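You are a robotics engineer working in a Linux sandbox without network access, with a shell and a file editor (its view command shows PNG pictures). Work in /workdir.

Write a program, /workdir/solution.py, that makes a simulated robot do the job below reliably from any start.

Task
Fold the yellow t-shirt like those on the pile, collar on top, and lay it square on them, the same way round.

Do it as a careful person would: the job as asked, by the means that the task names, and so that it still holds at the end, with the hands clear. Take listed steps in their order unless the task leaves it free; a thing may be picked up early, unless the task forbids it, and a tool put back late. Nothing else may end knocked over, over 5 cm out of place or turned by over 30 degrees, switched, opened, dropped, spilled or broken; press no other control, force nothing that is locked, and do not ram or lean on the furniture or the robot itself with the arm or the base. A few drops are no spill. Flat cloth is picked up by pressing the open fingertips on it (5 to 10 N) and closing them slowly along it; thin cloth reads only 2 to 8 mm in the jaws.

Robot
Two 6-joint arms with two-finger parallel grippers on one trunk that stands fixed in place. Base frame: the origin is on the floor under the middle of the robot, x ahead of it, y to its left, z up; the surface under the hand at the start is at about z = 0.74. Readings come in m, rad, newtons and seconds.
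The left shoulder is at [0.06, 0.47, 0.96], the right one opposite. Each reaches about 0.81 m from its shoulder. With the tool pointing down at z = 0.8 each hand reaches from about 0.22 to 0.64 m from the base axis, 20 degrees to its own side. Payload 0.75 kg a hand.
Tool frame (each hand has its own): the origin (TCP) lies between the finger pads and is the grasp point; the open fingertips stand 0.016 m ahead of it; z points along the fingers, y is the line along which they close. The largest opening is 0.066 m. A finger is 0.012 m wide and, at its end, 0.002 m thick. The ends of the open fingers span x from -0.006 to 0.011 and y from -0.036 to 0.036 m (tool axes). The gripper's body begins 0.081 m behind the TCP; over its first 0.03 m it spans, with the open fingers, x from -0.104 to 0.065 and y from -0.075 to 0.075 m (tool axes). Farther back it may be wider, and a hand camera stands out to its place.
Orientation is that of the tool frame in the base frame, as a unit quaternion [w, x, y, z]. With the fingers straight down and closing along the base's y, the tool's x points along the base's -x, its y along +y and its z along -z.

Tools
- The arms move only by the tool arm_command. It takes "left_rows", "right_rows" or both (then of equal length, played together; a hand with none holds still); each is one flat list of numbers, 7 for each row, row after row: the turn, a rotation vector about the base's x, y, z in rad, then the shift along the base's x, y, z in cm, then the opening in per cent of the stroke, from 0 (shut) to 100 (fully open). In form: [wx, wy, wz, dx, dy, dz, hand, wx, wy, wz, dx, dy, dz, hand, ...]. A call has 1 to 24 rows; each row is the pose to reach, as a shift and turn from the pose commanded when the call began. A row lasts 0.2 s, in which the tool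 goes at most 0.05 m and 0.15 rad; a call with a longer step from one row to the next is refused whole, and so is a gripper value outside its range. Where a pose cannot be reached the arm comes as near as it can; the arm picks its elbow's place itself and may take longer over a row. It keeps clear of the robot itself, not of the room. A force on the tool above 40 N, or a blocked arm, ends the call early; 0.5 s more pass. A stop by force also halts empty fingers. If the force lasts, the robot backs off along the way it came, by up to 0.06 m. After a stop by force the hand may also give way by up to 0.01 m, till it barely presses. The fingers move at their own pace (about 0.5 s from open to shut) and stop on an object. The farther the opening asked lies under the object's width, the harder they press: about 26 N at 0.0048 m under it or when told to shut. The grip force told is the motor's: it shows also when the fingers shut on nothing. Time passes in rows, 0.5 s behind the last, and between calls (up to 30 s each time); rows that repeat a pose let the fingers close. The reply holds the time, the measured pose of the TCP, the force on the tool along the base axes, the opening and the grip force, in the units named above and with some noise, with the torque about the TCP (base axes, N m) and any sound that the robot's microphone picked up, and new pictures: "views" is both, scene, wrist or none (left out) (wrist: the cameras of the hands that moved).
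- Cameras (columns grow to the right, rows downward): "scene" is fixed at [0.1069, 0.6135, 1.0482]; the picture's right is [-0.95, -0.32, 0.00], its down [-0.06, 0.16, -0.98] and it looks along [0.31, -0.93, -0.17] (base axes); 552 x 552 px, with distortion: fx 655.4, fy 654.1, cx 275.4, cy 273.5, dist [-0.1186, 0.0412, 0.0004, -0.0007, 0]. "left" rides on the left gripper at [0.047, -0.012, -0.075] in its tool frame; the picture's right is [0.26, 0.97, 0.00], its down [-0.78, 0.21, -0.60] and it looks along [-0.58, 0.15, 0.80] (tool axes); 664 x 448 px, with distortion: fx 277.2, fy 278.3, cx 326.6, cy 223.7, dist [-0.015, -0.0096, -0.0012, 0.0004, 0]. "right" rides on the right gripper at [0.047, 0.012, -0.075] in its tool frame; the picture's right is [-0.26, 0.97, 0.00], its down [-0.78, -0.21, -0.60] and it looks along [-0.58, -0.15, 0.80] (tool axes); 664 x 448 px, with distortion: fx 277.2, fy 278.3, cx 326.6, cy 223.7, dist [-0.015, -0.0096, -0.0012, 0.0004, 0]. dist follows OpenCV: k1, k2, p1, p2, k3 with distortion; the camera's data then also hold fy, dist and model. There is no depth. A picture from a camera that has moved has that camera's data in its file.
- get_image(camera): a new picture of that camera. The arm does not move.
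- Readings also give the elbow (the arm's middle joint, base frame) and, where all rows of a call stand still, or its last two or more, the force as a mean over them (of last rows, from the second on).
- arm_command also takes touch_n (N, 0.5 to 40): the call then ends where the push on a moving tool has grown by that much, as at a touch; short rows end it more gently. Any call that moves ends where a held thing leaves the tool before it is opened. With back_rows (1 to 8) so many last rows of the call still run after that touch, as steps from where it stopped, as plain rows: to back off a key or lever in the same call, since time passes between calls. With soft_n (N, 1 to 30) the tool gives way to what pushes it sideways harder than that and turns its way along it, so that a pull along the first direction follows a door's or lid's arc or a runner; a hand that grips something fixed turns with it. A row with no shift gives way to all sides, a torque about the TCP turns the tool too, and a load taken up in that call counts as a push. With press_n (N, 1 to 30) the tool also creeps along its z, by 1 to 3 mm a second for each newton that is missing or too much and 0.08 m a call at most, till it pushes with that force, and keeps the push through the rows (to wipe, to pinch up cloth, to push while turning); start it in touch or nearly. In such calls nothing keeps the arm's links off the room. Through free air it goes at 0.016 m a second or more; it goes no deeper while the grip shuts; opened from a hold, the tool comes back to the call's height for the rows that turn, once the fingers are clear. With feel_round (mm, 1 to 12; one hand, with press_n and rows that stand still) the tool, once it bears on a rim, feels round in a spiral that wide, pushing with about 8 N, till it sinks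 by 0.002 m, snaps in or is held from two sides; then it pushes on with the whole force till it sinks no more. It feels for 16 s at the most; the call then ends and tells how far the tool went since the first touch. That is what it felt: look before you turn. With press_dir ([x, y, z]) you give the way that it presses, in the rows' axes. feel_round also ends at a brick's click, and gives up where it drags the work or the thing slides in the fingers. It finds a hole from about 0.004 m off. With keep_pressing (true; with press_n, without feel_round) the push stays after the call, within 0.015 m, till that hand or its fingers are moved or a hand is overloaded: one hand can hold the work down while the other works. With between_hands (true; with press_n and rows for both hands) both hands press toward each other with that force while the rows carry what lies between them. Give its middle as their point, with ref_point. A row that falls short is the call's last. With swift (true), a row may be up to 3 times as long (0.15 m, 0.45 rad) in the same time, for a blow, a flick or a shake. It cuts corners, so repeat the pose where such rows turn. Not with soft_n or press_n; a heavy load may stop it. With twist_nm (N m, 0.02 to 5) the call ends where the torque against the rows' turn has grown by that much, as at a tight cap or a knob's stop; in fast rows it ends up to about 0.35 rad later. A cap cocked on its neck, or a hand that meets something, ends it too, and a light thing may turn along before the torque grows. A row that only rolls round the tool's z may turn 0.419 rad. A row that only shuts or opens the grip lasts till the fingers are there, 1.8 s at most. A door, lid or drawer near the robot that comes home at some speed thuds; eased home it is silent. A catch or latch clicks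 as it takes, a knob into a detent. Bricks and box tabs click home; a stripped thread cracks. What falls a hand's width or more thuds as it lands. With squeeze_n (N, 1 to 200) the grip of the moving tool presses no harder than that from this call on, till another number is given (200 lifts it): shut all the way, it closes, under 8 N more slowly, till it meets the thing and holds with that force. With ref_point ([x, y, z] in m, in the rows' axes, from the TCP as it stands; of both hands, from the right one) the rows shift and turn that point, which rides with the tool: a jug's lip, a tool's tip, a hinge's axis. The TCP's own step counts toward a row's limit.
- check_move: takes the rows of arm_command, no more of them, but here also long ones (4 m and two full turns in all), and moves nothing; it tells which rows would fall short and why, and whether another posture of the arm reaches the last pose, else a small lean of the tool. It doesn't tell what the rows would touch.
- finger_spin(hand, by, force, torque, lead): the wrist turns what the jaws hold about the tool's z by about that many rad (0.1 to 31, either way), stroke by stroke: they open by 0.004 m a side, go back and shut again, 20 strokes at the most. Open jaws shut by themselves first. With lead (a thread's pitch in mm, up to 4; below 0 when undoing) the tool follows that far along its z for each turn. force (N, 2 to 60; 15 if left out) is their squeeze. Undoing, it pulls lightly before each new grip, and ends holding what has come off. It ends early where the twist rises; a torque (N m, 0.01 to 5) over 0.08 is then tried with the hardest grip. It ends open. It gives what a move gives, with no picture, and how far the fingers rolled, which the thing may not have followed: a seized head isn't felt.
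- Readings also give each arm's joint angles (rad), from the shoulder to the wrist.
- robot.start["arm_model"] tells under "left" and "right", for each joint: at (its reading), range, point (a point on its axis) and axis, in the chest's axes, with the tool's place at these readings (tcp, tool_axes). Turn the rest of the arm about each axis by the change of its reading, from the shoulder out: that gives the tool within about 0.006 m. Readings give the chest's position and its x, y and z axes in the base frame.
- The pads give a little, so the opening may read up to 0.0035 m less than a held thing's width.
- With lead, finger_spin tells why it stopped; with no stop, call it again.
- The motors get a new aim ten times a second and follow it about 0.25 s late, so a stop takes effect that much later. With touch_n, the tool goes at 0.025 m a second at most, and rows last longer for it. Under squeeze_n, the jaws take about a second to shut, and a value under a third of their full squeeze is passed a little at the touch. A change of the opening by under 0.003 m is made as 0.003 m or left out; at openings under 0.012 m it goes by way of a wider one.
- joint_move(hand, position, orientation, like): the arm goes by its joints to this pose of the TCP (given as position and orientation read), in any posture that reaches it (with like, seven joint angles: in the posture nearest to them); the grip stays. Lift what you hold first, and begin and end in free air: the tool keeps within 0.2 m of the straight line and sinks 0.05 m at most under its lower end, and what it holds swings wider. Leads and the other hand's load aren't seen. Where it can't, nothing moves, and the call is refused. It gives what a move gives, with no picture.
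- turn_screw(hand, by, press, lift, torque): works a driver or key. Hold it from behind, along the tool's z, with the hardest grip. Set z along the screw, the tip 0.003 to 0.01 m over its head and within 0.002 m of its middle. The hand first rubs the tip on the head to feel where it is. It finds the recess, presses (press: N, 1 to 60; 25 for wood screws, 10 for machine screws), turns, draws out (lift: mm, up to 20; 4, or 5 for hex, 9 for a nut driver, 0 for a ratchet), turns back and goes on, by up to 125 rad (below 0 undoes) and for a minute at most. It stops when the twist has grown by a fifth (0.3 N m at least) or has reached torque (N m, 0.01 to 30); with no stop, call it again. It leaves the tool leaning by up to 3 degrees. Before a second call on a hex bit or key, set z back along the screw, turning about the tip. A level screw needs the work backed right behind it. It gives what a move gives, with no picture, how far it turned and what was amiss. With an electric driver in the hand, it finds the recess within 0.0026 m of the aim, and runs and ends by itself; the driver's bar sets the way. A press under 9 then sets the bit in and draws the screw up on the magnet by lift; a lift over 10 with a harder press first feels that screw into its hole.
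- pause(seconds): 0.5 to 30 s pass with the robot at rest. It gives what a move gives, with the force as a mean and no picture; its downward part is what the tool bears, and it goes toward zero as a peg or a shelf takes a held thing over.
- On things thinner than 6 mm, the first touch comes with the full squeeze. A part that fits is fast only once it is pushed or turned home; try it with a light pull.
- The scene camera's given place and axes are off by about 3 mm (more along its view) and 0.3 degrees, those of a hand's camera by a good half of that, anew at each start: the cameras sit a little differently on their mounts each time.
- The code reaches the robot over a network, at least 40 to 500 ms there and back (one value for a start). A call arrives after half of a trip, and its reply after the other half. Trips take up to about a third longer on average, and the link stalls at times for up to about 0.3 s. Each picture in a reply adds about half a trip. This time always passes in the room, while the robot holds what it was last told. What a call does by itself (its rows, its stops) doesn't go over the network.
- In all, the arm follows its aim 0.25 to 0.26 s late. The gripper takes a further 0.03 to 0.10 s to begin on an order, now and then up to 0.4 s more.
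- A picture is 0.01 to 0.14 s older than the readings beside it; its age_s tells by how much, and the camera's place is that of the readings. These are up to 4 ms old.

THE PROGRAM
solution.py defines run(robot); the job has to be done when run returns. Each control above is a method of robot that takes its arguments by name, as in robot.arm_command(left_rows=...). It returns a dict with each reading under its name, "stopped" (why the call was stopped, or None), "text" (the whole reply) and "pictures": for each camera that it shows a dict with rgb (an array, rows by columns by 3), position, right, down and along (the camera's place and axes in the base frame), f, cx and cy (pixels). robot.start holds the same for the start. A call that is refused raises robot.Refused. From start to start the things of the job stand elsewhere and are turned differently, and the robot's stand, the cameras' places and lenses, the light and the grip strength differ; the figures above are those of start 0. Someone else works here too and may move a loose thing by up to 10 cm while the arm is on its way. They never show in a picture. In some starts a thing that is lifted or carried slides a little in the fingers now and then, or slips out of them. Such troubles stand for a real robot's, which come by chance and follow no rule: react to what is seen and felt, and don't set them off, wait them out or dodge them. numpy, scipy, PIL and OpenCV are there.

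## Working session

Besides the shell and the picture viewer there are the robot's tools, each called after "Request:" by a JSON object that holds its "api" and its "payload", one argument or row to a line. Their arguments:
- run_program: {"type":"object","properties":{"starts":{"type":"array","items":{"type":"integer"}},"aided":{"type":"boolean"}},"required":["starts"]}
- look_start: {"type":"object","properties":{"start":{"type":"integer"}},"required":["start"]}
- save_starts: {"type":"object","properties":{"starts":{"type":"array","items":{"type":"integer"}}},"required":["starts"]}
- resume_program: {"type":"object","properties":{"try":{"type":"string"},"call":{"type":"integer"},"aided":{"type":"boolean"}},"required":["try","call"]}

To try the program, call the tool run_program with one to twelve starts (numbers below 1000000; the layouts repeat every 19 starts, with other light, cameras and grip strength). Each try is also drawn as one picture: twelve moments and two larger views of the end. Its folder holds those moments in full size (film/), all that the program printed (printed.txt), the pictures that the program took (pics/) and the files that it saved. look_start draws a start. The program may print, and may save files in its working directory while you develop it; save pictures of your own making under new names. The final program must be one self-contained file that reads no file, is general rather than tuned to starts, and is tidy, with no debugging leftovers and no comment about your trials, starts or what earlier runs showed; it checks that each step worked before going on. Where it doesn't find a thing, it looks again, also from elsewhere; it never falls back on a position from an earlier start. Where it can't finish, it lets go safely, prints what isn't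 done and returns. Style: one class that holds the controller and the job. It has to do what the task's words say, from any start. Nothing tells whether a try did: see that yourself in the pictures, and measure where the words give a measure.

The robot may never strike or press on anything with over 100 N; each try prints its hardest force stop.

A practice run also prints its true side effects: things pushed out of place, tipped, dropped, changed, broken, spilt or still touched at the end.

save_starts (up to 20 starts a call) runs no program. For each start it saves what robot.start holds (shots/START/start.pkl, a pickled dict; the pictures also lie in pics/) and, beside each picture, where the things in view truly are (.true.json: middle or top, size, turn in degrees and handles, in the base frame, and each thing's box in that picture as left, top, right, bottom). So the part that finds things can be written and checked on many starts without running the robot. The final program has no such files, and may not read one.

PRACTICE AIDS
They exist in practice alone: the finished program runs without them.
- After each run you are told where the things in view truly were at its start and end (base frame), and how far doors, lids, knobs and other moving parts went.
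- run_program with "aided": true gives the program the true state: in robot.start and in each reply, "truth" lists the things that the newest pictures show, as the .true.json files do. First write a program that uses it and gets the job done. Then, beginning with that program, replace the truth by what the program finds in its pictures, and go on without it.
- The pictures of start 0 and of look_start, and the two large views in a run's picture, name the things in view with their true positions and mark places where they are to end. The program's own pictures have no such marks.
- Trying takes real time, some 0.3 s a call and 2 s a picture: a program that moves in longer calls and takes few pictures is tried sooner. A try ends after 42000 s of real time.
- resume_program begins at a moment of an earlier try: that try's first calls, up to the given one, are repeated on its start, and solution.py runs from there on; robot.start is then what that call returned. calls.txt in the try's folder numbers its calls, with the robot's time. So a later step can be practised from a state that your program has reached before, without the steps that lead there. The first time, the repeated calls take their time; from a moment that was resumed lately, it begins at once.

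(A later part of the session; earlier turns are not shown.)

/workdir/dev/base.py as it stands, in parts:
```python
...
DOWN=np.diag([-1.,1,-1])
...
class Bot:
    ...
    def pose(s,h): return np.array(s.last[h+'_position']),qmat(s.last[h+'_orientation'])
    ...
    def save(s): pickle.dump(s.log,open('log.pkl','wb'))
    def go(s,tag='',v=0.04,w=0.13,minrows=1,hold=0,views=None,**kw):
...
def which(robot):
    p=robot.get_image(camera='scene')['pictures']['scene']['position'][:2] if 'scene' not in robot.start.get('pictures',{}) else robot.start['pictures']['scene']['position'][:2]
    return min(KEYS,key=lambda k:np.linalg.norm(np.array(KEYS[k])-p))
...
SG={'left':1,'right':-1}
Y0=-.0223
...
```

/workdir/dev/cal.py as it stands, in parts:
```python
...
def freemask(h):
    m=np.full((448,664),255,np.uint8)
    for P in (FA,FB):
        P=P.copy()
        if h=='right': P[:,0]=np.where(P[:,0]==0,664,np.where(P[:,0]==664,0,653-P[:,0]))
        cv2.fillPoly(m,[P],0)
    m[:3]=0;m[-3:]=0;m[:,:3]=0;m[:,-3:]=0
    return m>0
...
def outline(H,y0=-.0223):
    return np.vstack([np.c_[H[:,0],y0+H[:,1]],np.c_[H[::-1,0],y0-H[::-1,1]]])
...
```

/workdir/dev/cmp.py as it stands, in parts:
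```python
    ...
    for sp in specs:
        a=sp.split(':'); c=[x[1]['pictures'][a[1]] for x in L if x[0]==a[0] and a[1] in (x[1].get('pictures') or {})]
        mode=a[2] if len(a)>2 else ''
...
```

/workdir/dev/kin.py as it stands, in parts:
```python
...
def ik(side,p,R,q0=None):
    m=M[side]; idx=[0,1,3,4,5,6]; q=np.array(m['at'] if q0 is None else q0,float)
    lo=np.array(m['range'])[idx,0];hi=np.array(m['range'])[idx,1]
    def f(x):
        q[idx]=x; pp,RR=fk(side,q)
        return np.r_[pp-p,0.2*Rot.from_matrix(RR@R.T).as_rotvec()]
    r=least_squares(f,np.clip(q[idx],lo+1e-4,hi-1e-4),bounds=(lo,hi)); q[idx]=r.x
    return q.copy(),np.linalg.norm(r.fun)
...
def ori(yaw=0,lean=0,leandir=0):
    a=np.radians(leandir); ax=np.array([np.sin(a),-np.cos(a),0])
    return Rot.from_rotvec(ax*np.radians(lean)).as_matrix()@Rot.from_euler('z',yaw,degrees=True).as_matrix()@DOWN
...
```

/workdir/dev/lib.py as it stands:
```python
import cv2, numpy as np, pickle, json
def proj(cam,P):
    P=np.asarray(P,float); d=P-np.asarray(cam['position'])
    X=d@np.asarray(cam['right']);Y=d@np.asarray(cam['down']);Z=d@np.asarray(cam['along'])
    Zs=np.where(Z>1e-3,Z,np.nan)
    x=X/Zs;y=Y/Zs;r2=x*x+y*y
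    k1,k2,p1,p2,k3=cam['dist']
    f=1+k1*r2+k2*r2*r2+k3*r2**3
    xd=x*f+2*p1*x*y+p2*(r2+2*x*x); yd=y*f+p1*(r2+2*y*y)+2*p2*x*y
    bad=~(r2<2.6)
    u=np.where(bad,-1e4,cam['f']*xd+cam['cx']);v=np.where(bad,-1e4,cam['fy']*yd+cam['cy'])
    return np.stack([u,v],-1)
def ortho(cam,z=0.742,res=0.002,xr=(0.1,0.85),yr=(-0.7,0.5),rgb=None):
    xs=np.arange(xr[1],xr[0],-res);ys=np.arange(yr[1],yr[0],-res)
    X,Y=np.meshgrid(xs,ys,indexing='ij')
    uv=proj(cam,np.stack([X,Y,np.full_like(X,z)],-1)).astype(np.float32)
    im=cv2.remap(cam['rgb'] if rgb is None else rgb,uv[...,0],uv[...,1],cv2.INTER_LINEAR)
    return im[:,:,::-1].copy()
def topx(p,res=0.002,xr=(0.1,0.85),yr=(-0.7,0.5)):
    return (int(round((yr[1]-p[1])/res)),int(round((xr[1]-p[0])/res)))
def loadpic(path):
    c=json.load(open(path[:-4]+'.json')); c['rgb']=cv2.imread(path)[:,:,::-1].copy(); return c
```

View /workdir/dev/s.png

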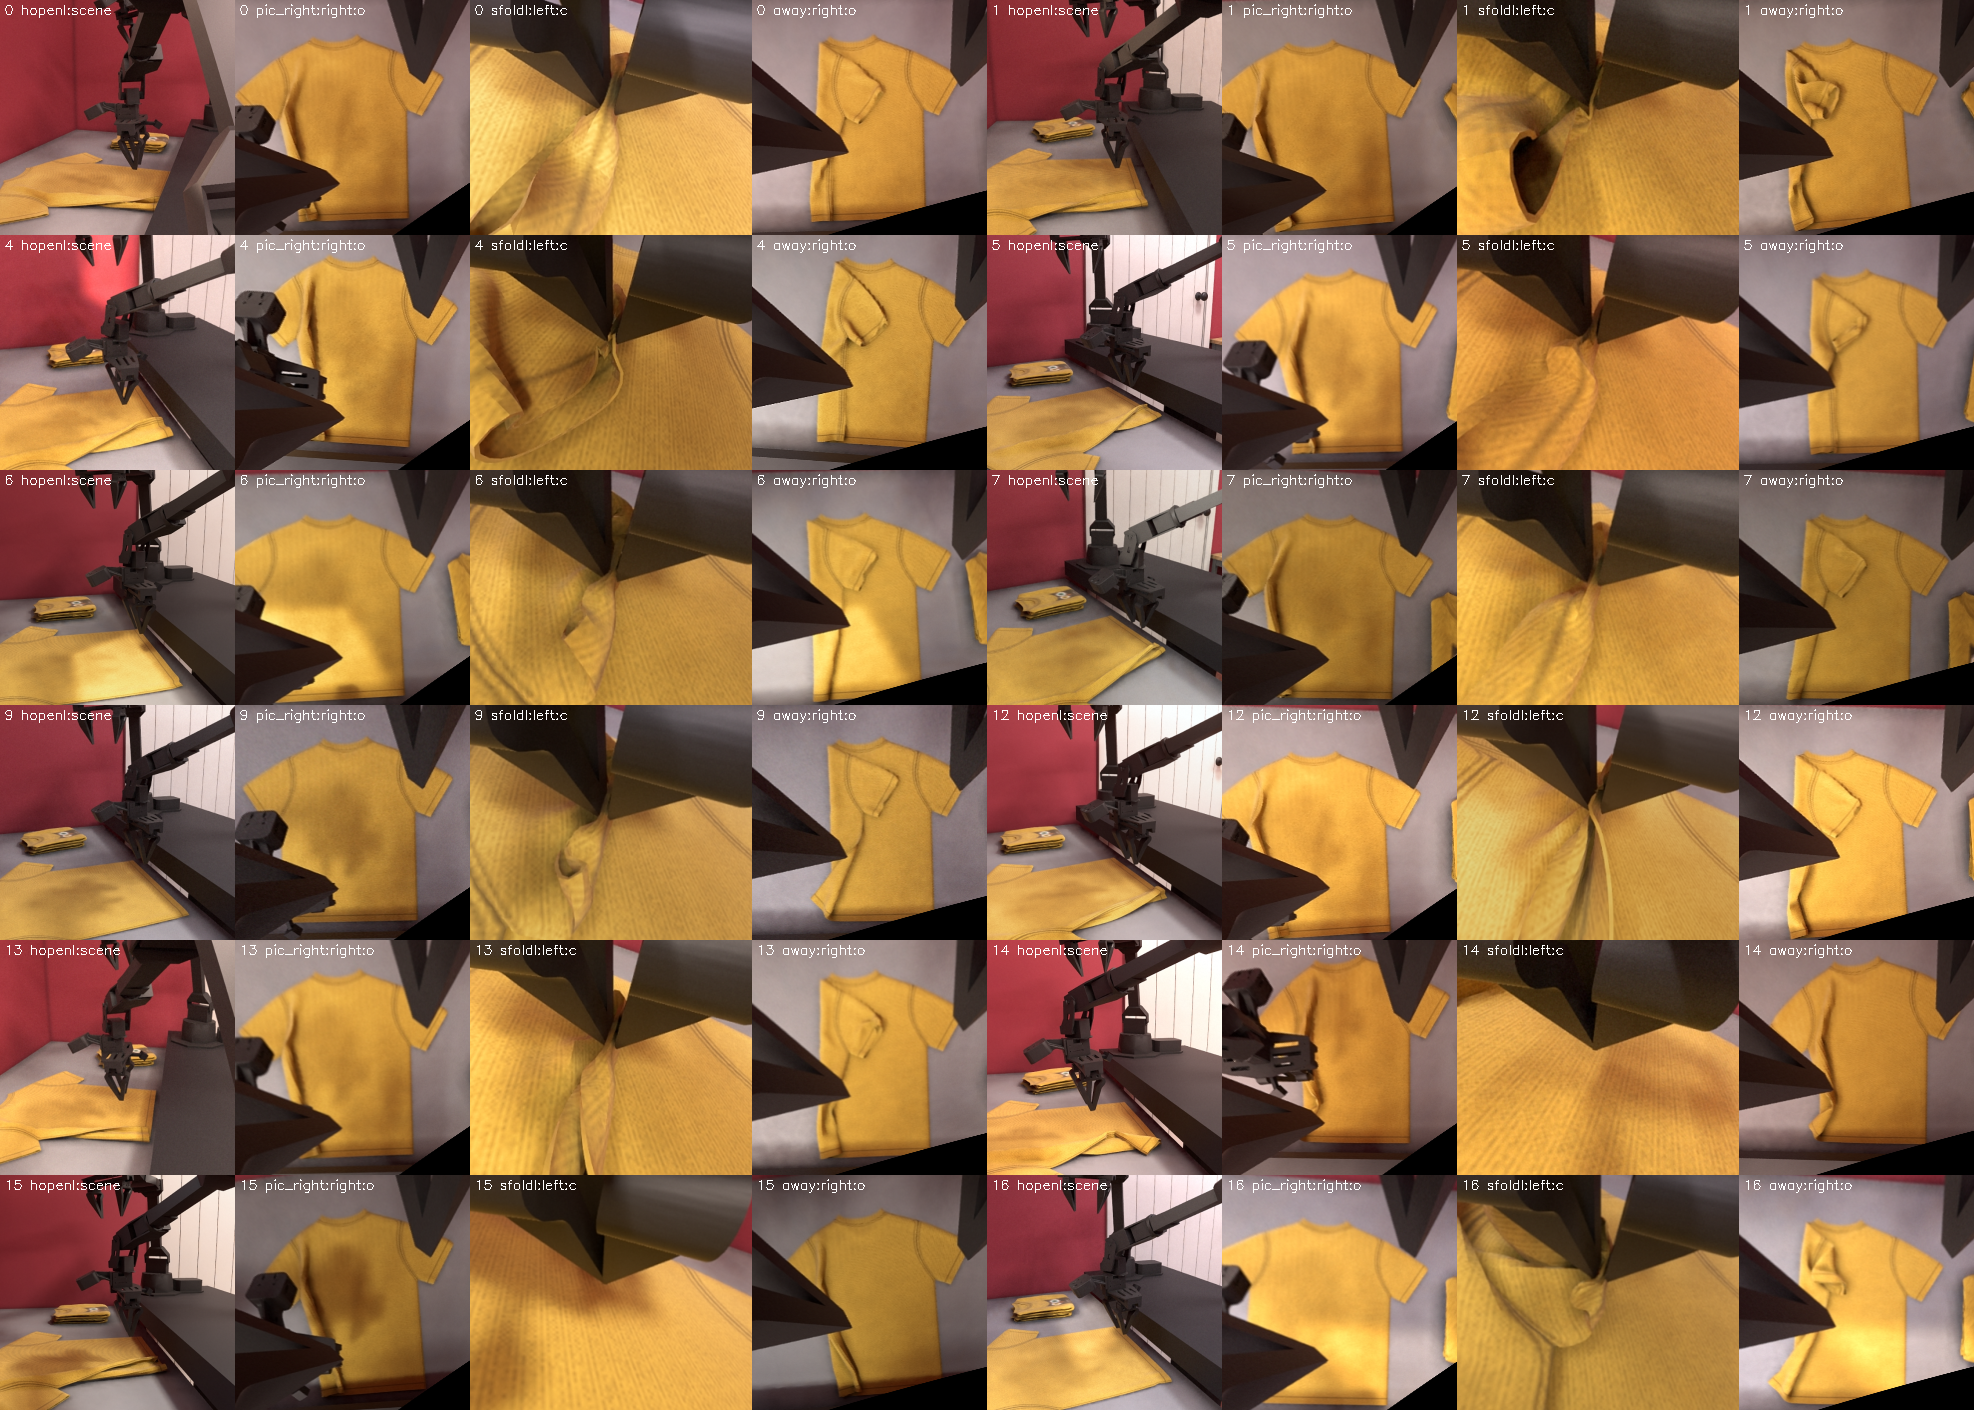

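```bash
cd /workdir; cat > dev/viewsearch.py <<'E'
import sys; sys.path.insert(0,'dev')
from cal import *
from kin import ik,ori,M
from scipy.optimize import differential_evolution
s0=pickle.load(open('shots/0/start.pkl','rb'))
def camat(h,p,R):
    c=dict(s0['pictures'][h]); q=s0[h+'_orientation']; R0=Rot.from_quat([*q[1:],q[0]]).as_matrix(); T=R@R0.T
    c['position']=p+T@(c['position']-s0[h+'_position'])
    for k in ('right','down','along'): c[k]=T@c[k]
    return c
DT={h:cv2.distanceTransform(freemask(h).astype(np.uint8),cv2.DIST_L2,5)-cv2.distanceTransform((~freemask(h)).astype(np.uint8),cv2.DIST_L2,5) for h in ('left','right')}
SH={'left':np.array([.06,.47,.96]),'right':np.array([.06,-.47,.96])}
def margins(h,x,pts):
    R=Rot.from_rotvec([x[4],x[5],0]).as_matrix()@ori(x[3]); c=camat(h,x[:3],R); uv=proj(c,pts)
    cl=np.clip(uv,[0,0],[663,447]); m=DT[h][cl[:,1].astype(int),cl[:,0].astype(int)]-np.minimum(np.linalg.norm(uv-cl,axis=1),300)
    return R,c,m
def search(h,pts,need=22,wv=1):
    def f(x):
        R,c,m=margins(h,x,pts); w=x[:3]-.2*R[:,2]-SH[h]; L=np.linalg.norm(w)
        el=np.arctan2(w[2],np.hypot(*w[:2]))-np.arccos(min(L/.606,1)); fa=np.r_[w[:2]/np.hypot(*w[:2])*np.cos(el),np.sin(el)]
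        q5=np.arccos(fa@R[:,2]); d=pts.mean(0)-c['position']
        return np.maximum(need-m,0).mean()*.1+max(need-m.min(),0)*.02+max(L-.57,0)*100+max(q5-1.98,0)*10+wv*np.hypot(*d[:2])/-d[2]+np.linalg.norm(d)
    s=1 if h=='left' else -1
    r=differential_evolution(f,[(.2,.6),sorted((-.05*s,.55*s)),(.92,1.25),sorted((-120*s,90*s)),(-.9,.9),(-.9,.9)],seed=1,maxiter=120,popsize=12,tol=1e-4,polish=False)
    R,c,m=margins(h,r.x,pts); q,e=ik(h,r.x[:3],R)
    print(h,'x',r.x.round(3).tolist(),'cam',c['position'].round(2),'min margin %.0f'%m.min(),'frac %.2f'%(m>10).mean(),'ik %.4f'%e,q.round(2))
def rect(x0,x1,y0,y1,z): return np.array([(x,y,z) for x in np.linspace(x0,x1,5) for y in np.linspace(y0,y1,3)])
if __name__=='__main__':
    H=np.array([(.196,.1675),(.33,.167),(.463,.166),(.446,.21),(.543,.2535),(.591,.178),(.644,.052)])
    O=np.c_[outline(H),np.full(14,.742)]
    for h in ('left','right'):
        print('shirt');search(h,O); print('strip');search(h,rect(.196,.645,-.12,.075,.75)); print('packet');search(h,rect(.19,.43,-.12,.075,.76))
    print('pile'); search('right',rect(.22,.54,-.56,-.28,.78))
E
python3 dev/viewsearch.py
```

```text
shirt
left x [0.259, 0.238, 1.201, -9.777, -0.541, 0.471] cam [0.25 0.28 1.28] min margin 22 frac 1.00 ik 0.0000 [ 0.44 -0.11  0.    1.38  0.76  1.97  0.53]
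strip
left x [0.325, 0.048, 1.067, 7.713, -0.399, 0.536] cam [0.33 0.06 1.16] min margin 22 frac 1.00 ik 0.0000 [0.76 0.55 0.   0.9  0.67 1.78 1.01]
packet
left x [0.302, -0.049, 1.096, 67.124, -0.889, 0.169] cam [ 0.31 -0.02  1.18] min margin 23 frac 1.00 ik 0.0000 [0.93 0.33 0.   1.26 0.76 1.   1.86]
shirt
right x [0.267, -0.3, 1.151, 11.237, 0.604, 0.499] cam [ 0.26 -0.35  1.23] min margin 22 frac 1.00 ik 0.0000 [ 0.2  -0.18  0.    1.66  0.74  1.97  0.2 ]
strip
right x [0.375, -0.094, 1.029, 6.22, 0.309, 0.502] cam [ 0.37 -0.11  1.12] min margin 22 frac 1.00 ik 0.0000 [0.66 0.61 0.   0.89 0.57 1.83 0.65]
packet
right x [0.302, 0.007, 1.088, -67.632, 0.9, 0.168] cam [ 0.31 -0.02  1.17] min margin 22 frac 1.00 ik 0.0000 [0.87 0.21 0.   1.46 0.84 0.97 1.74]
pile
right x [0.36, -0.357, 1.23, -68.936, 0.899, 0.134] cam [ 0.37 -0.39  1.31] min margin 23 frac 1.00 ik 0.0000 [-0.13 -0.07  0.    1.33  0.97  1.97  1.43]
```

```bash
cd /workdir; python3 - <<'E'
import json
P={}
for i in range(19):
    for c in ('right','scene'):
        for o in json.load(open(f'shots/{i}/pics/000_{c}.true.json'))['things']:
            if o['name'].startswith('folded') and o['centre'][2]>.76: P[i]=(o['centre'][0],o['centre'][1],o['yaw']+90)
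open('dev/base.py','a').write(f"PILES={P}\n"+'''
def rot(v): return Rot.from_rotvec(v).as_matrix()
def dirn(yaw): a=np.radians(yaw); return np.array([-np.sin(a),np.cos(a)])
def vpose(x,g=100): return (np.array(x[:3]),rot([x[4],x[5],0])@ori(x[3]),g)
VIEW={('left','shirt'):[.259,.238,1.2,-9.8,-.541,.471],('left','strip'):[.325,.048,1.067,7.7,-.399,.536],('left','packet'):[.302,-.049,1.096,67,-.889,.169],
('right','shirt'):[.267,-.3,1.151,11.2,.604,.499],('right','strip'):[.375,-.094,1.029,6.2,.309,.502],('right','packet'):[.302,.007,1.088,-67.6,.9,.168]}
def level(h,p,yaw,lean0=0,rmax=.58):
    """lean about the closing axis, the least that reaches"""
    d=np.array(p)-SH[h]
    for k in range(0,60):
        for lean in (lean0+k,lean0-k):
            R=ori(yaw,lean,yaw)
            if np.linalg.norm(d-.2*R[:,2])<rmax: return R
    raise ValueError('unreachable')
def within(h,p,R0,rmax=.58):
    dd=np.array(p)-SH[h]; az=np.degrees(np.arctan2(dd[1],dd[0]))
    for lean in range(70):
        R=ori(0,lean,az)@DOWN@R0
        if np.linalg.norm(dd-.2*R[:,2])<rmax: return R
    raise ValueError('unreachable')
def arcp(p0,p1,top,end,n=6,z0=.760):
    return [np.r_[p0+(p1-p0)*u,z0+top*np.sin(np.pi*u)+end*u] for u in np.linspace(0,1,n+1)[1:]]
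def grab2(b,tag,G,zs=.771,zh=.81,press=7):
    """G: hand -> (anchor xy: where the resting finger stands, unit vector to the other finger, R, opening %)"""
    mid={h:g[0]+g[1]*g[3]*.00033 for h,g in G.items()}
    b.go(tag+'over',**{h:[(np.r_[mid[h],zh],g[2],g[3]),(np.r_[mid[h],zs],None,None)] for h,g in G.items()})
    b.go(tag+'press',**{h:(None,None,None) for h in G},minrows=6,press_n=press,press_dir=[0,0,-1])
    b.go(tag+'pinch',**{h:(np.r_[g[0],b.cmd[h][0][2]],None,0) for h,g in G.items()},minrows=7,hold=1,press_n=press,press_dir=[0,0,-1],views='wrist')
    for h in G:
        p=b.cmd[h][0].copy(); p[2]=b.pose(h)[0][2]-.005; b.cmd[h]=(p,b.cmd[h][1])
''')
E
cat > dev/e5.py <<'E'
def side(b,h,c=.094,u=.26,ins=.014,op=45,D=.032,top=.75,htop=1.,over=.003,hover=.008,end=.03,hend=.014,hl=0):
    s=SG[h]; f='right' if h=='left' else 'left'; t=h[0]
    e=np.array([.495,Y0+s*.232]); n=dirn(24*s)*s; m=e-n*D
    hm=np.array([u+op*.00033,Y0+s*(.1675-ins)]); Rh=level(f,np.r_[hm,.76],85*s)
    b.go('pre'+t,**{h:(np.r_[m,.88],within(h,np.r_[m,.88],ori(24*s)),60),f:((.29,Y0,.88),level(f,(.29,Y0,.88),70*s),op)})
    grab2(b,t,{h:(m,n,level(h,np.r_[m,.76],24*s),60),f:(hm,-dirn(85*s)*np.sign(dirn(85*s)[0]),Rh,op)})
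    d=abs(m[1]-Y0)-c; ps=arcp(m,np.array([m[0],Y0+s*(c-d-over)]),top*d,end)
    dh=abs(hm[1]-Y0)-c; ph=arcp(hm,np.array([hm[0],Y0+s*(c-dh-hover)]),htop*dh,hend)
    A=[(p,within(h,p,ori(24*s*(1-2*(i+1)/6))),0) for i,p in enumerate(ps)]
    B=[(p,rot([s*np.radians(hl)*(i+1)/6,0,0])@Rh,0) for i,p in enumerate(ph)]
    b.go('up'+t,**{h:A[:3],f:B[:3]},v=.025,views='both')
    b.go('down'+t,**{h:A[3:],f:B[3:]},v=.025,views='both')
    p,R=b.cmd[h]; q=p+[-.012,-s*.025,.01]; R2=within(h,q,R,.585); r=b.cmd[f][0]
    b.go('open'+t,**{h:[(p+[0,0,.002],None,35),(p+[-.002,-.004*s,.004],None,45),(q,R2,45),(q+[-.01,0,.03],None,45),(q+[-.05,.06*s,.09],None,60)],
                     f:[(r+[0,0,.002],None,25),(r+[0,-.003*s,.004],None,35),(r+[0,-.015*s,.012],None,35),(r+[0,-.025*s,.035],None,35),(r+[.02,-.08*s,.10],None,60)]},v=.025)
def look(b,tag,h='left',what='strip'):
    f='right' if h=='left' else 'left'
    b.go(tag,**{h:vpose(VIEW[h,what]),f:((.33,.25*SG[f],1.05),ori(-30*SG[f]),100)},v=.048,w=.145,hold=1,views='both')
def half(b,D=.035,top=.75,xe=.235,end=.03,back=20,op=65,yawe=36):
    G={};P={}
    for h in SG:
        s=SG[h]; n=dirn(-36*s)*s; m=np.array([.618,Y0+s*.090])-n*D
        G[h]=(m,n,level(h,np.r_[m+n*.02,.76],-36*s),op)
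        ps=arcp(m,np.array([xe,m[1]]),top*(m[0]-xe)/2,end,8); P[h]=[]
        for i,p in enumerate(ps):
            k=(i+1)/8; P[h].append((p,within(h,p,rot([0,np.radians(back)*max(0,2*k-1),0])@ori(s*(-36+(36+yawe)*k))),0))
    b.go('preh',**{h:(np.r_[G[h][0]+[-.04,.05*SG[h]],.87],G[h][2],op) for h in G})
    grab2(b,'c',G,zs=.78,zh=.82)
    b.go('upc',**{h:P[h][:4] for h in P},v=.03,views='both')
    b.go('downc',**{h:P[h][4:] for h in P},v=.03,views='both')
    b.go('openc',**{h:[(b.cmd[h][0]+[0,0,.002],None,40),(b.cmd[h][0]+[0,.004*SG[h],.006],None,50),(b.cmd[h][0]+[0,.025*SG[h],.03],None,50),(b.cmd[h][0]+[.04,.08*SG[h],.10],None,60)] for h in P},v=.025)
def run(robot):
    b=Bot(robot); k=which(robot)
    try:
        S,C={1:({},{}),
           4:(dict(op=30),dict(D=.045,op=80)),
           5:(dict(ins=.008),dict(yawe=0)),
           6:(dict(ins=.02,hl=10),dict(top=.55)),
           7:(dict(htop=.7,top=.6),dict(top=.95)),
           9:(dict(hover=.018),dict(end=.05)),
           12:(dict(op=60,u=.265),dict(xe=.225,back=25)),
           14:(dict(hend=.03,end=.045),dict(D=.028,op=55))}[k]
        for h in (('left','right') if k in (1,5,7,12) else ('right','left')):
            side(b,h,**S); look(b,'look1' if not b.n else 'look2',h); b.n+=1
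        half(b,**C); look(b,'look3','left','packet')
    finally: b.save()
E
cat dev/base.py dev/e5.py > solution.py; python3 dev/mock.py 1 4 5 6 7 9 12 14
```

```text
start 1 time 50.4
start 4 time 50.4
start 5 time 50.6
start 6 time 50.0
start 7 time 49.8
start 9 time 50.2
start 12 time 50.4
start 14 time 50.0
```

Request:
{"api": "run_program", "payload": {
  "starts": [1,4,5,6,7,9,12,14]
}}

```text
start 1: the program ran to its end; ended at 67 s after 24 calls; force stops 0; side effects: none; picture: runs/006_start1/film.png
truly, at the start (base frame, m): yellow t-shirt middle [0.428, -0.022, 0.742], its own corners (two of the hem, then the upper outer ends) [[0.197, -0.189, 0.742], [0.197, 0.144, 0.742], [0.543, 0.23, 0.743], [0.543, -0.274, 0.743]], the middle of its top edge [0.631, -0.022, 0.742], 100% lying open; folded yellow t-shirt middle [0.428, -0.442, 0.771], turned -65.0 degrees; folded yellow t-shirt middle [0.44, -0.446, 0.75], turned -68.0 degrees
truly, at the end (base frame, m): yellow t-shirt middle [0.319, -0.041, 0.758], its own corners (two of the hem, then the upper outer ends) [[0.184, -0.035, 0.759], [0.203, 0.031, 0.757], [0.296, -0.115, 0.755], [0.375, -0.023, 0.757]], the middle of its top edge [0.29, -0.109, 0.77], 27% lying open; folded yellow t-shirt middle [0.428, -0.442, 0.771], turned -65.0 degrees; folded yellow t-shirt middle [0.44, -0.446, 0.75], turned -68.0 degrees

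start 4: the program ran to its end; ended at 69 s after 24 calls; force stops 0; side effects: none; picture: runs/006_start4/film.png
truly, at the start (base frame, m): yellow t-shirt middle [0.428, -0.022, 0.742], its own corners (two of the hem, then the upper outer ends) [[0.197, -0.189, 0.742], [0.197, 0.144, 0.742], [0.543, 0.23, 0.743], [0.543, -0.274, 0.743]], the middle of its top edge [0.631, -0.022, 0.742], 100% lying open; folded yellow t-shirt middle [0.354, -0.459, 0.771], turned -87.0 degrees; folded yellow t-shirt middle [0.366, -0.465, 0.75], turned -90.0 degrees
truly, at the end (base frame, m): yellow t-shirt middle [0.272, -0.03, 0.756], its own corners (two of the hem, then the upper outer ends) [[0.233, -0.174, 0.742], [0.185, -0.003, 0.757], [0.229, -0.094, 0.753], [0.219, 0.027, 0.754]], the middle of its top edge [0.251, -0.028, 0.776], 26% lying open; folded yellow t-shirt middle [0.354, -0.459, 0.771], turned -87.0 degrees; folded yellow t-shirt middle [0.366, -0.465, 0.75], turned -90.0 degrees

start 5: the program ran to its end; ended at 70 s after 24 calls; force stops 0; side effects: none; picture: runs/006_start5/film.png
truly, at the start (base frame, m): yellow t-shirt middle [0.428, -0.022, 0.742], its own corners (two of the hem, then the upper outer ends) [[0.197, -0.189, 0.742], [0.197, 0.144, 0.742], [0.543, 0.23, 0.743], [0.543, -0.274, 0.743]], the middle of its top edge [0.631, -0.022, 0.742], 100% lying open; folded yellow t-shirt middle [0.359, -0.391, 0.771], turned -101.0 degrees; folded yellow t-shirt middle [0.367, -0.404, 0.75], turned -104.0 degrees
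truly, at the end (base frame, m): yellow t-shirt middle [0.277, -0.022, 0.757], its own corners (two of the hem, then the upper outer ends) [[0.203, -0.044, 0.756], [0.236, 0.031, 0.751], [0.24, -0.095, 0.754], [0.232, 0.037, 0.752]], the middle of its top edge [0.246, -0.024, 0.78], 22% lying open; folded yellow t-shirt middle [0.359, -0.391, 0.771], turned -101.0 degrees; folded yellow t-shirt middle [0.367, -0.404, 0.75], turned -104.0 degrees

start 6: the program ran to its end; ended at 65 s after 24 calls; force stops 0; side effects: none; picture: runs/006_start6/film.png
truly, at the start (base frame, m): yellow t-shirt middle [0.428, -0.022, 0.742], its own corners (two of the hem, then the upper outer ends) [[0.197, -0.189, 0.742], [0.197, 0.144, 0.742], [0.543, 0.23, 0.743], [0.543, -0.274, 0.743]], the middle of its top edge [0.631, -0.022, 0.742], 100% lying open; folded yellow t-shirt middle [0.411, -0.396, 0.771], turned -87.0 degrees; folded yellow t-shirt middle [0.423, -0.402, 0.75], turned -90.0 degrees
truly, at the end (base frame, m): yellow t-shirt middle [0.27, -0.028, 0.759], its own corners (two of the hem, then the upper outer ends) [[0.173, -0.098, 0.753], [0.18, 0.021, 0.765], [0.243, -0.073, 0.762], [0.251, 0.031, 0.762]], the middle of its top edge [0.263, -0.025, 0.786], 21% lying open; folded yellow t-shirt middle [0.411, -0.396, 0.771], turned -87.0 degrees; folded yellow t-shirt middle [0.423, -0.402, 0.75], turned -90.0 degrees

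start 7: the program ran to its end; ended at 56 s after 24 calls; force stops 0; side effects: none; picture: runs/006_start7/film.png
truly, at the start (base frame, m): yellow t-shirt middle [0.428, -0.022, 0.742], its own corners (two of the hem, then the upper outer ends) [[0.197, -0.189, 0.742], [0.197, 0.144, 0.742], [0.543, 0.23, 0.743], [0.543, -0.274, 0.743]], the middle of its top edge [0.631, -0.022, 0.742], 100% lying open; folded yellow t-shirt middle [0.338, -0.36, 0.771], turned -90.0 degrees; folded yellow t-shirt middle [0.349, -0.369, 0.75], turned -93.0 degrees
truly, at the end (base frame, m): yellow t-shirt middle [0.291, -0.018, 0.759], its own corners (two of the hem, then the upper outer ends) [[0.215, -0.064, 0.753], [0.222, 0.027, 0.755], [0.26, -0.085, 0.75], [0.248, 0.031, 0.759]], the middle of its top edge [0.246, -0.024, 0.797], 21% lying open; folded yellow t-shirt middle [0.338, -0.36, 0.771], turned -90.0 degrees; folded yellow t-shirt middle [0.349, -0.369, 0.75], turned -93.0 degrees

start 9: the program ran to its end; ended at 58 s after 24 calls; force stops 0; side effects: none; picture: runs/006_start9/film.png
truly, at the start (base frame, m): yellow t-shirt middle [0.428, -0.022, 0.742], its own corners (two of the hem, then the upper outer ends) [[0.197, -0.189, 0.742], [0.197, 0.144, 0.742], [0.543, 0.23, 0.743], [0.543, -0.274, 0.743]], the middle of its top edge [0.631, -0.022, 0.742], 100% lying open; folded yellow t-shirt middle [0.42, -0.429, 0.771], turned -78.0 degrees; folded yellow t-shirt middle [0.433, -0.428, 0.75], turned -81.0 degrees
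truly, at the end (base frame, m): yellow t-shirt middle [0.274, -0.02, 0.759], its own corners (two of the hem, then the upper outer ends) [[0.21, -0.058, 0.755], [0.217, 0.01, 0.751], [0.228, -0.072, 0.75], [0.22, -0.023, 0.761]], the middle of its top edge [0.242, -0.022, 0.781], 20% lying open; folded yellow t-shirt middle [0.42, -0.429, 0.771], turned -78.0 degrees; folded yellow t-shirt middle [0.433, -0.428, 0.75], turned -81.0 degrees

start 12: the program ran to its end; ended at 67 s after 24 calls; force stops 0; side effects: none; picture: runs/006_start12/film.png
truly, at the start (base frame, m): yellow t-shirt middle [0.428, -0.022, 0.742], its own corners (two of the hem, then the upper outer ends) [[0.197, -0.189, 0.742], [0.197, 0.144, 0.742], [0.543, 0.23, 0.743], [0.543, -0.274, 0.743]], the middle of its top edge [0.631, -0.022, 0.742], 100% lying open; folded yellow t-shirt middle [0.408, -0.432, 0.771], turned -93.0 degrees; folded yellow t-shirt middle [0.418, -0.443, 0.75], turned -95.0 degrees
truly, at the end (base frame, m): yellow t-shirt middle [0.277, -0.031, 0.76], its own corners (two of the hem, then the upper outer ends) [[0.213, -0.052, 0.762], [0.227, 0.021, 0.755], [0.233, -0.042, 0.768], [0.249, 0.022, 0.759]], the middle of its top edge [0.236, -0.036, 0.787], 20% lying open; folded yellow t-shirt middle [0.408, -0.432, 0.771], turned -93.0 degrees; folded yellow t-shirt middle [0.418, -0.443, 0.75], turned -95.0 degrees

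start 14: the program ran to its end; ended at 66 s after 24 calls; force stops 0; side effects: none; picture: runs/006_start14/film.png
truly, at the start (base frame, m): yellow t-shirt middle [0.428, -0.022, 0.742], its own corners (two of the hem, then the upper outer ends) [[0.197, -0.189, 0.742], [0.197, 0.144, 0.742], [0.543, 0.23, 0.743], [0.543, -0.274, 0.743]], the middle of its top edge [0.631, -0.022, 0.742], 100% lying open; folded yellow t-shirt middle [0.382, -0.425, 0.771], turned -73.0 degrees; folded yellow t-shirt middle [0.395, -0.425, 0.75], turned -75.0 degrees
truly, at the end (base frame, m): yellow t-shirt middle [0.313, -0.001, 0.756], its own corners (two of the hem, then the upper outer ends) [[0.259, -0.165, 0.742], [0.197, 0.125, 0.742], [0.309, -0.073, 0.765], [0.27, -0.022, 0.756]], the middle of its top edge [0.304, 0.074, 0.766], 31% lying open; folded yellow t-shirt middle [0.382, -0.425, 0.771], turned -73.0 degrees; folded yellow t-shirt middle [0.395, -0.425, 0.75], turned -75.0 degrees
```

```bash
cd /workdir; python3 - <<'E'
s=open('dev/cmp.py').read()
s=s.replace("c=[x[1]['pictures'][a[1]] for x in L if x[0]==a[0] and a[1] in (x[1].get('pictures') or {})]",
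"""c=[x[1]['pictures'][cam] for x in L if x[0]==a[0] for cam in ([a[1]] if a[1]!='hi' else [max(('left','right'),key=lambda h:-abs(x[1][h+'_position'][1]))]) if cam in (x[1].get('pictures') or {})]""")
open('dev/cmp.py','w').write(s)
E
python3 dev/cmp.py '006_*' 235 look1:hi:o look1:scene look2:hi:o upc:scene downc:scene look3:scene look3:left:o; grep -h -E "^\[look3" runs/006_*/trace.txt | tr '\n' ' '; for k in 1 4 5 6 7 9 12 14; do echo $k $(grep -A2 -E "^\[.pinch" runs/006_start$k/trace.txt | grep -oE "w=.*"); done
```

```text
[look3] t=66.3 real=1202 stop=None [look3] t=66.5 real=1203 stop=None [look3] t=65.6 real=1068 stop=None [look3] t=68.6 real=1241 stop=None [look3] t=69.7 real=1276 stop=None [look3] t=64.5 real=1205 stop=None [look3] t=56.0 real=1090 stop=None [look3] t=57.9 real=1030 stop=None 1 w=0.0039 g=20.2 w=0.0023 g=8.5 w=0.0039 g=16.2 w=0.0044 g=4.7 w=0.0 g=15.3 w=0.0034 g=4.0
4 w=0.0 g=6.6 w=0.0049 g=5.0 w=0.0043 g=5.2 w=0.0017 g=14.0 w=0.0035 g=16.9 w=0.0035 g=21.5
5 w=0.0047 g=5.6 w=0.0022 g=9.0 w=0.0025 g=11.5 w=0.0035 g=30.9 w=0.0037 g=11.3 w=0.0027 g=31.3
6 w=0.0041 g=15.3 w=0.0046 g=7.6 w=0.0029 g=6.9 w=0.0035 g=23.0 w=0.0035 g=3.9 w=0.0046 g=7.6
7 w=0.0046 g=5.1 w=0.0028 g=5.9 w=0.0032 g=22.0 w=0.0042 g=7.6 w=0.0038 g=6.1 w=0.0035 g=5.5
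9 w=0.0034 g=8.4 w=0.0043 g=6.0 w=0.0053 g=3.8 w=0.0015 g=17.9 w=0.0022 g=32.0 w=0.0028 g=32.4
12 w=0.0047 g=5.1 w=0.0042 g=4.9 w=0.0039 g=4.4 w=0.0031 g=7.9 w=0.0039 g=3.4 w=0.0018 g=29.4
14 w=0.0 g=2.8 w=0.0056 g=4.0 w=0.0024 g=26.9 w=0.0 g=3.1 w=0.002 g=6.0 w=0.0 g=21.5
```

View /workdir/dev/s.png

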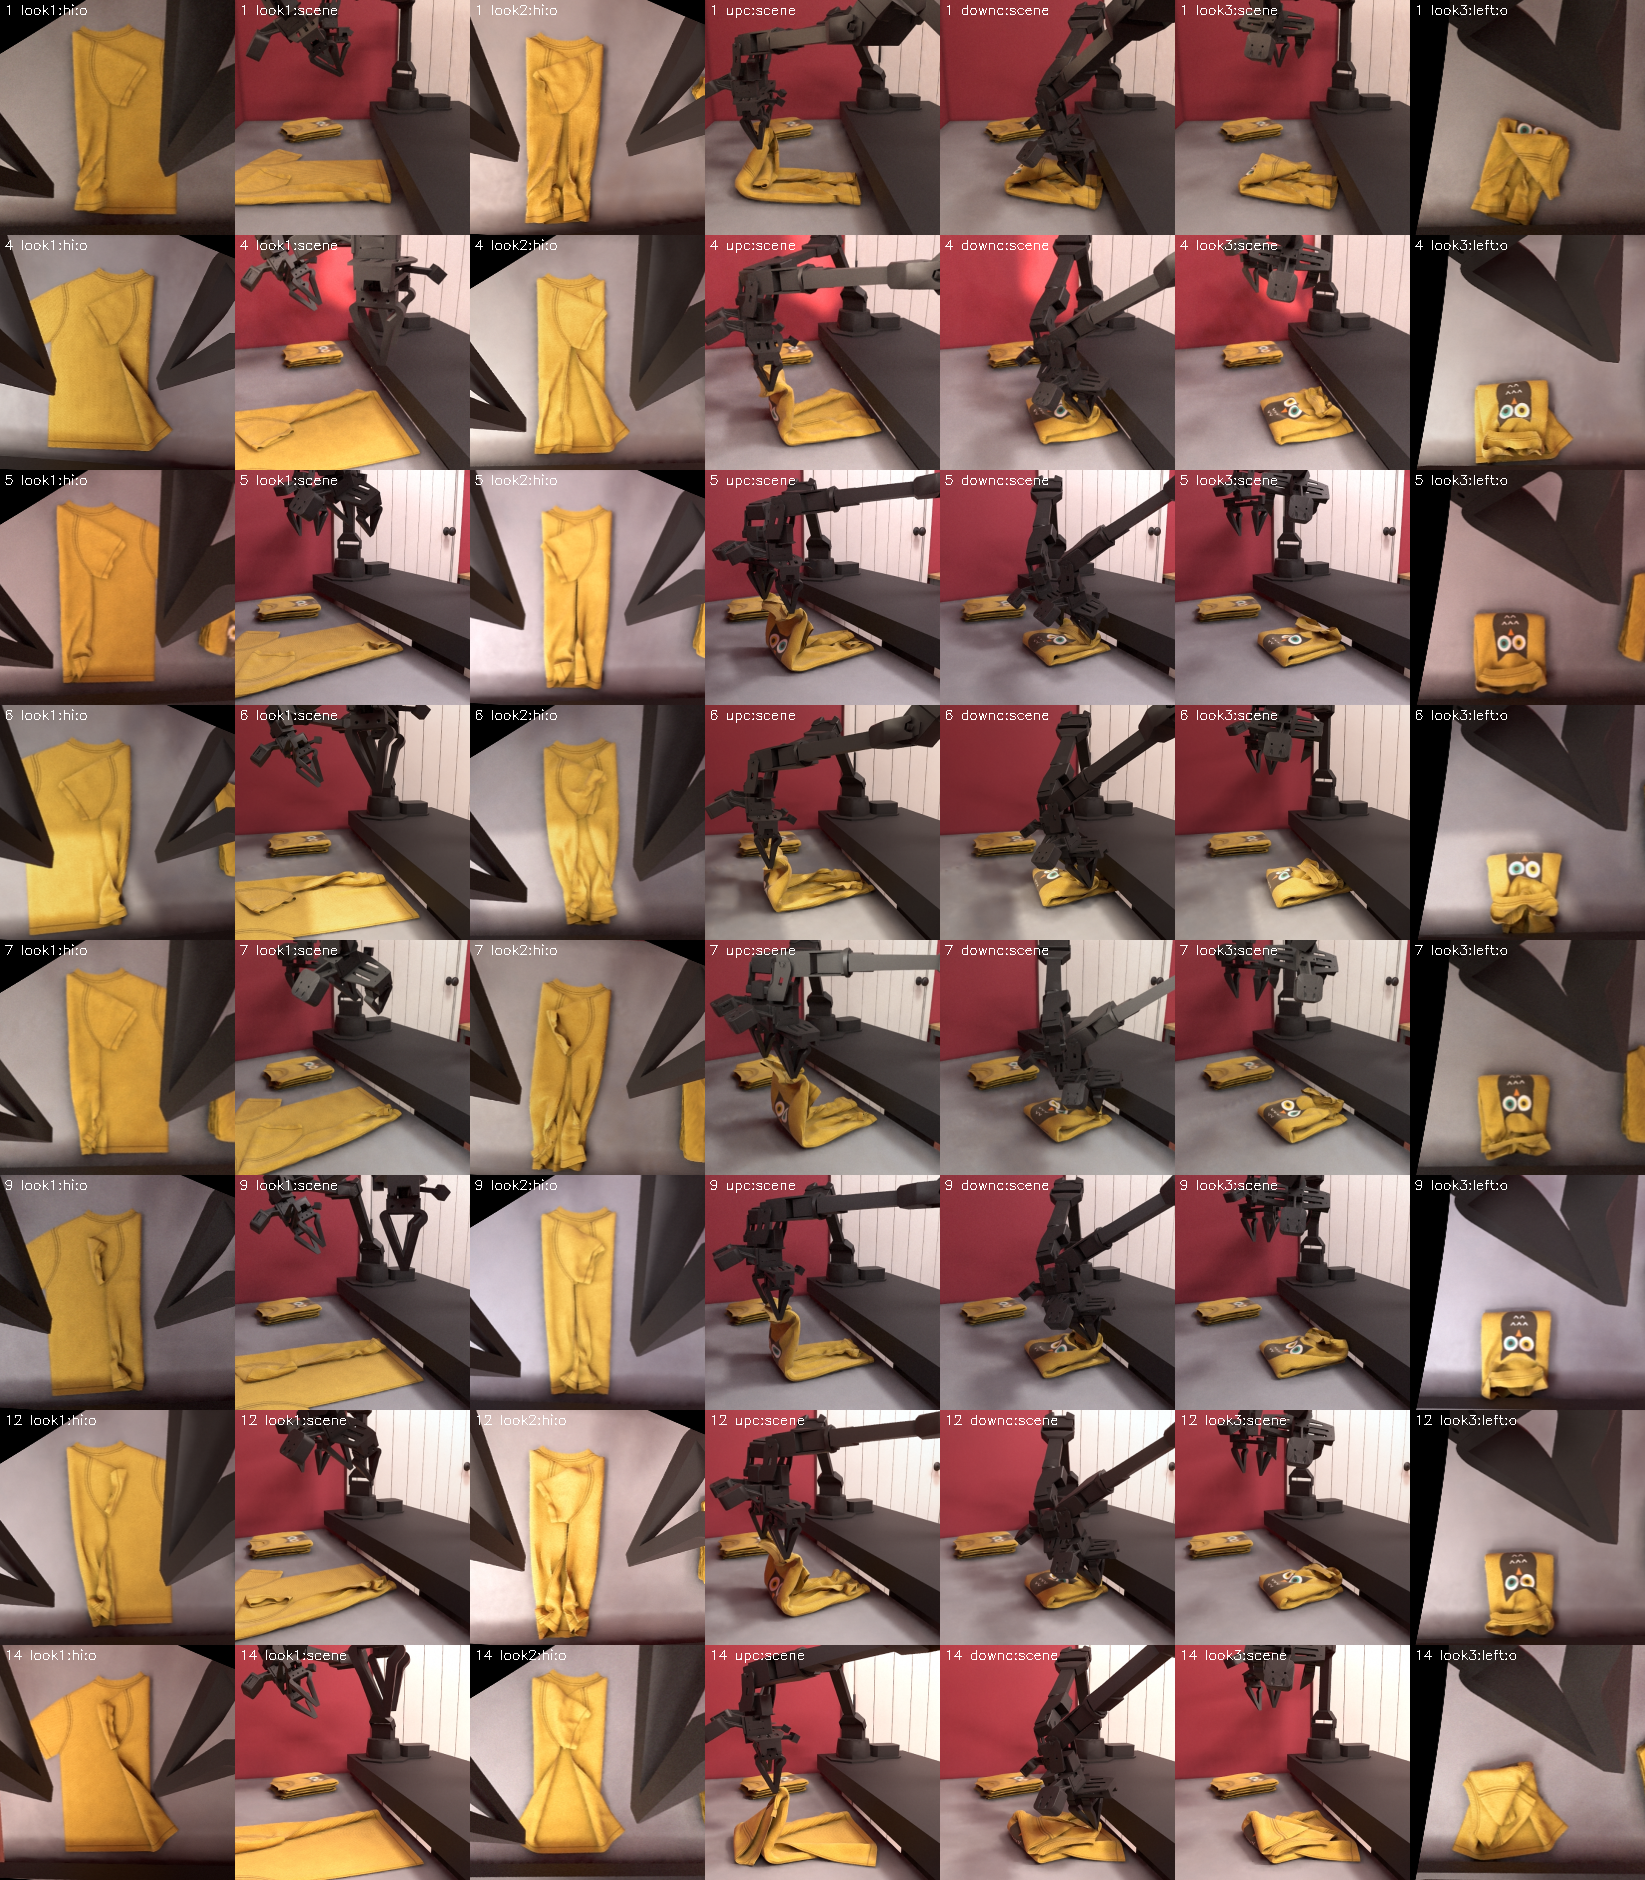

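```bash
cd /workdir; python3 dev/cmp.py '006_start[59]' 300 lpinch:right:c upl:right:c downl:right:c look2:hi:c cpinch:left:c /1; cp dev/s.png dev/s1.png; python3 dev/cmp.py '006_start[59]' 300 upc:left:c upc:right:c downc:left:c downc:right:c look3:left:c;  python3 -c "
import cv2,numpy as np
cv2.imwrite('dev/s.png',np.vstack([cv2.imread('dev/s1.png'),cv2.imread('dev/s.png')]))"
```

```text
(no output)
```

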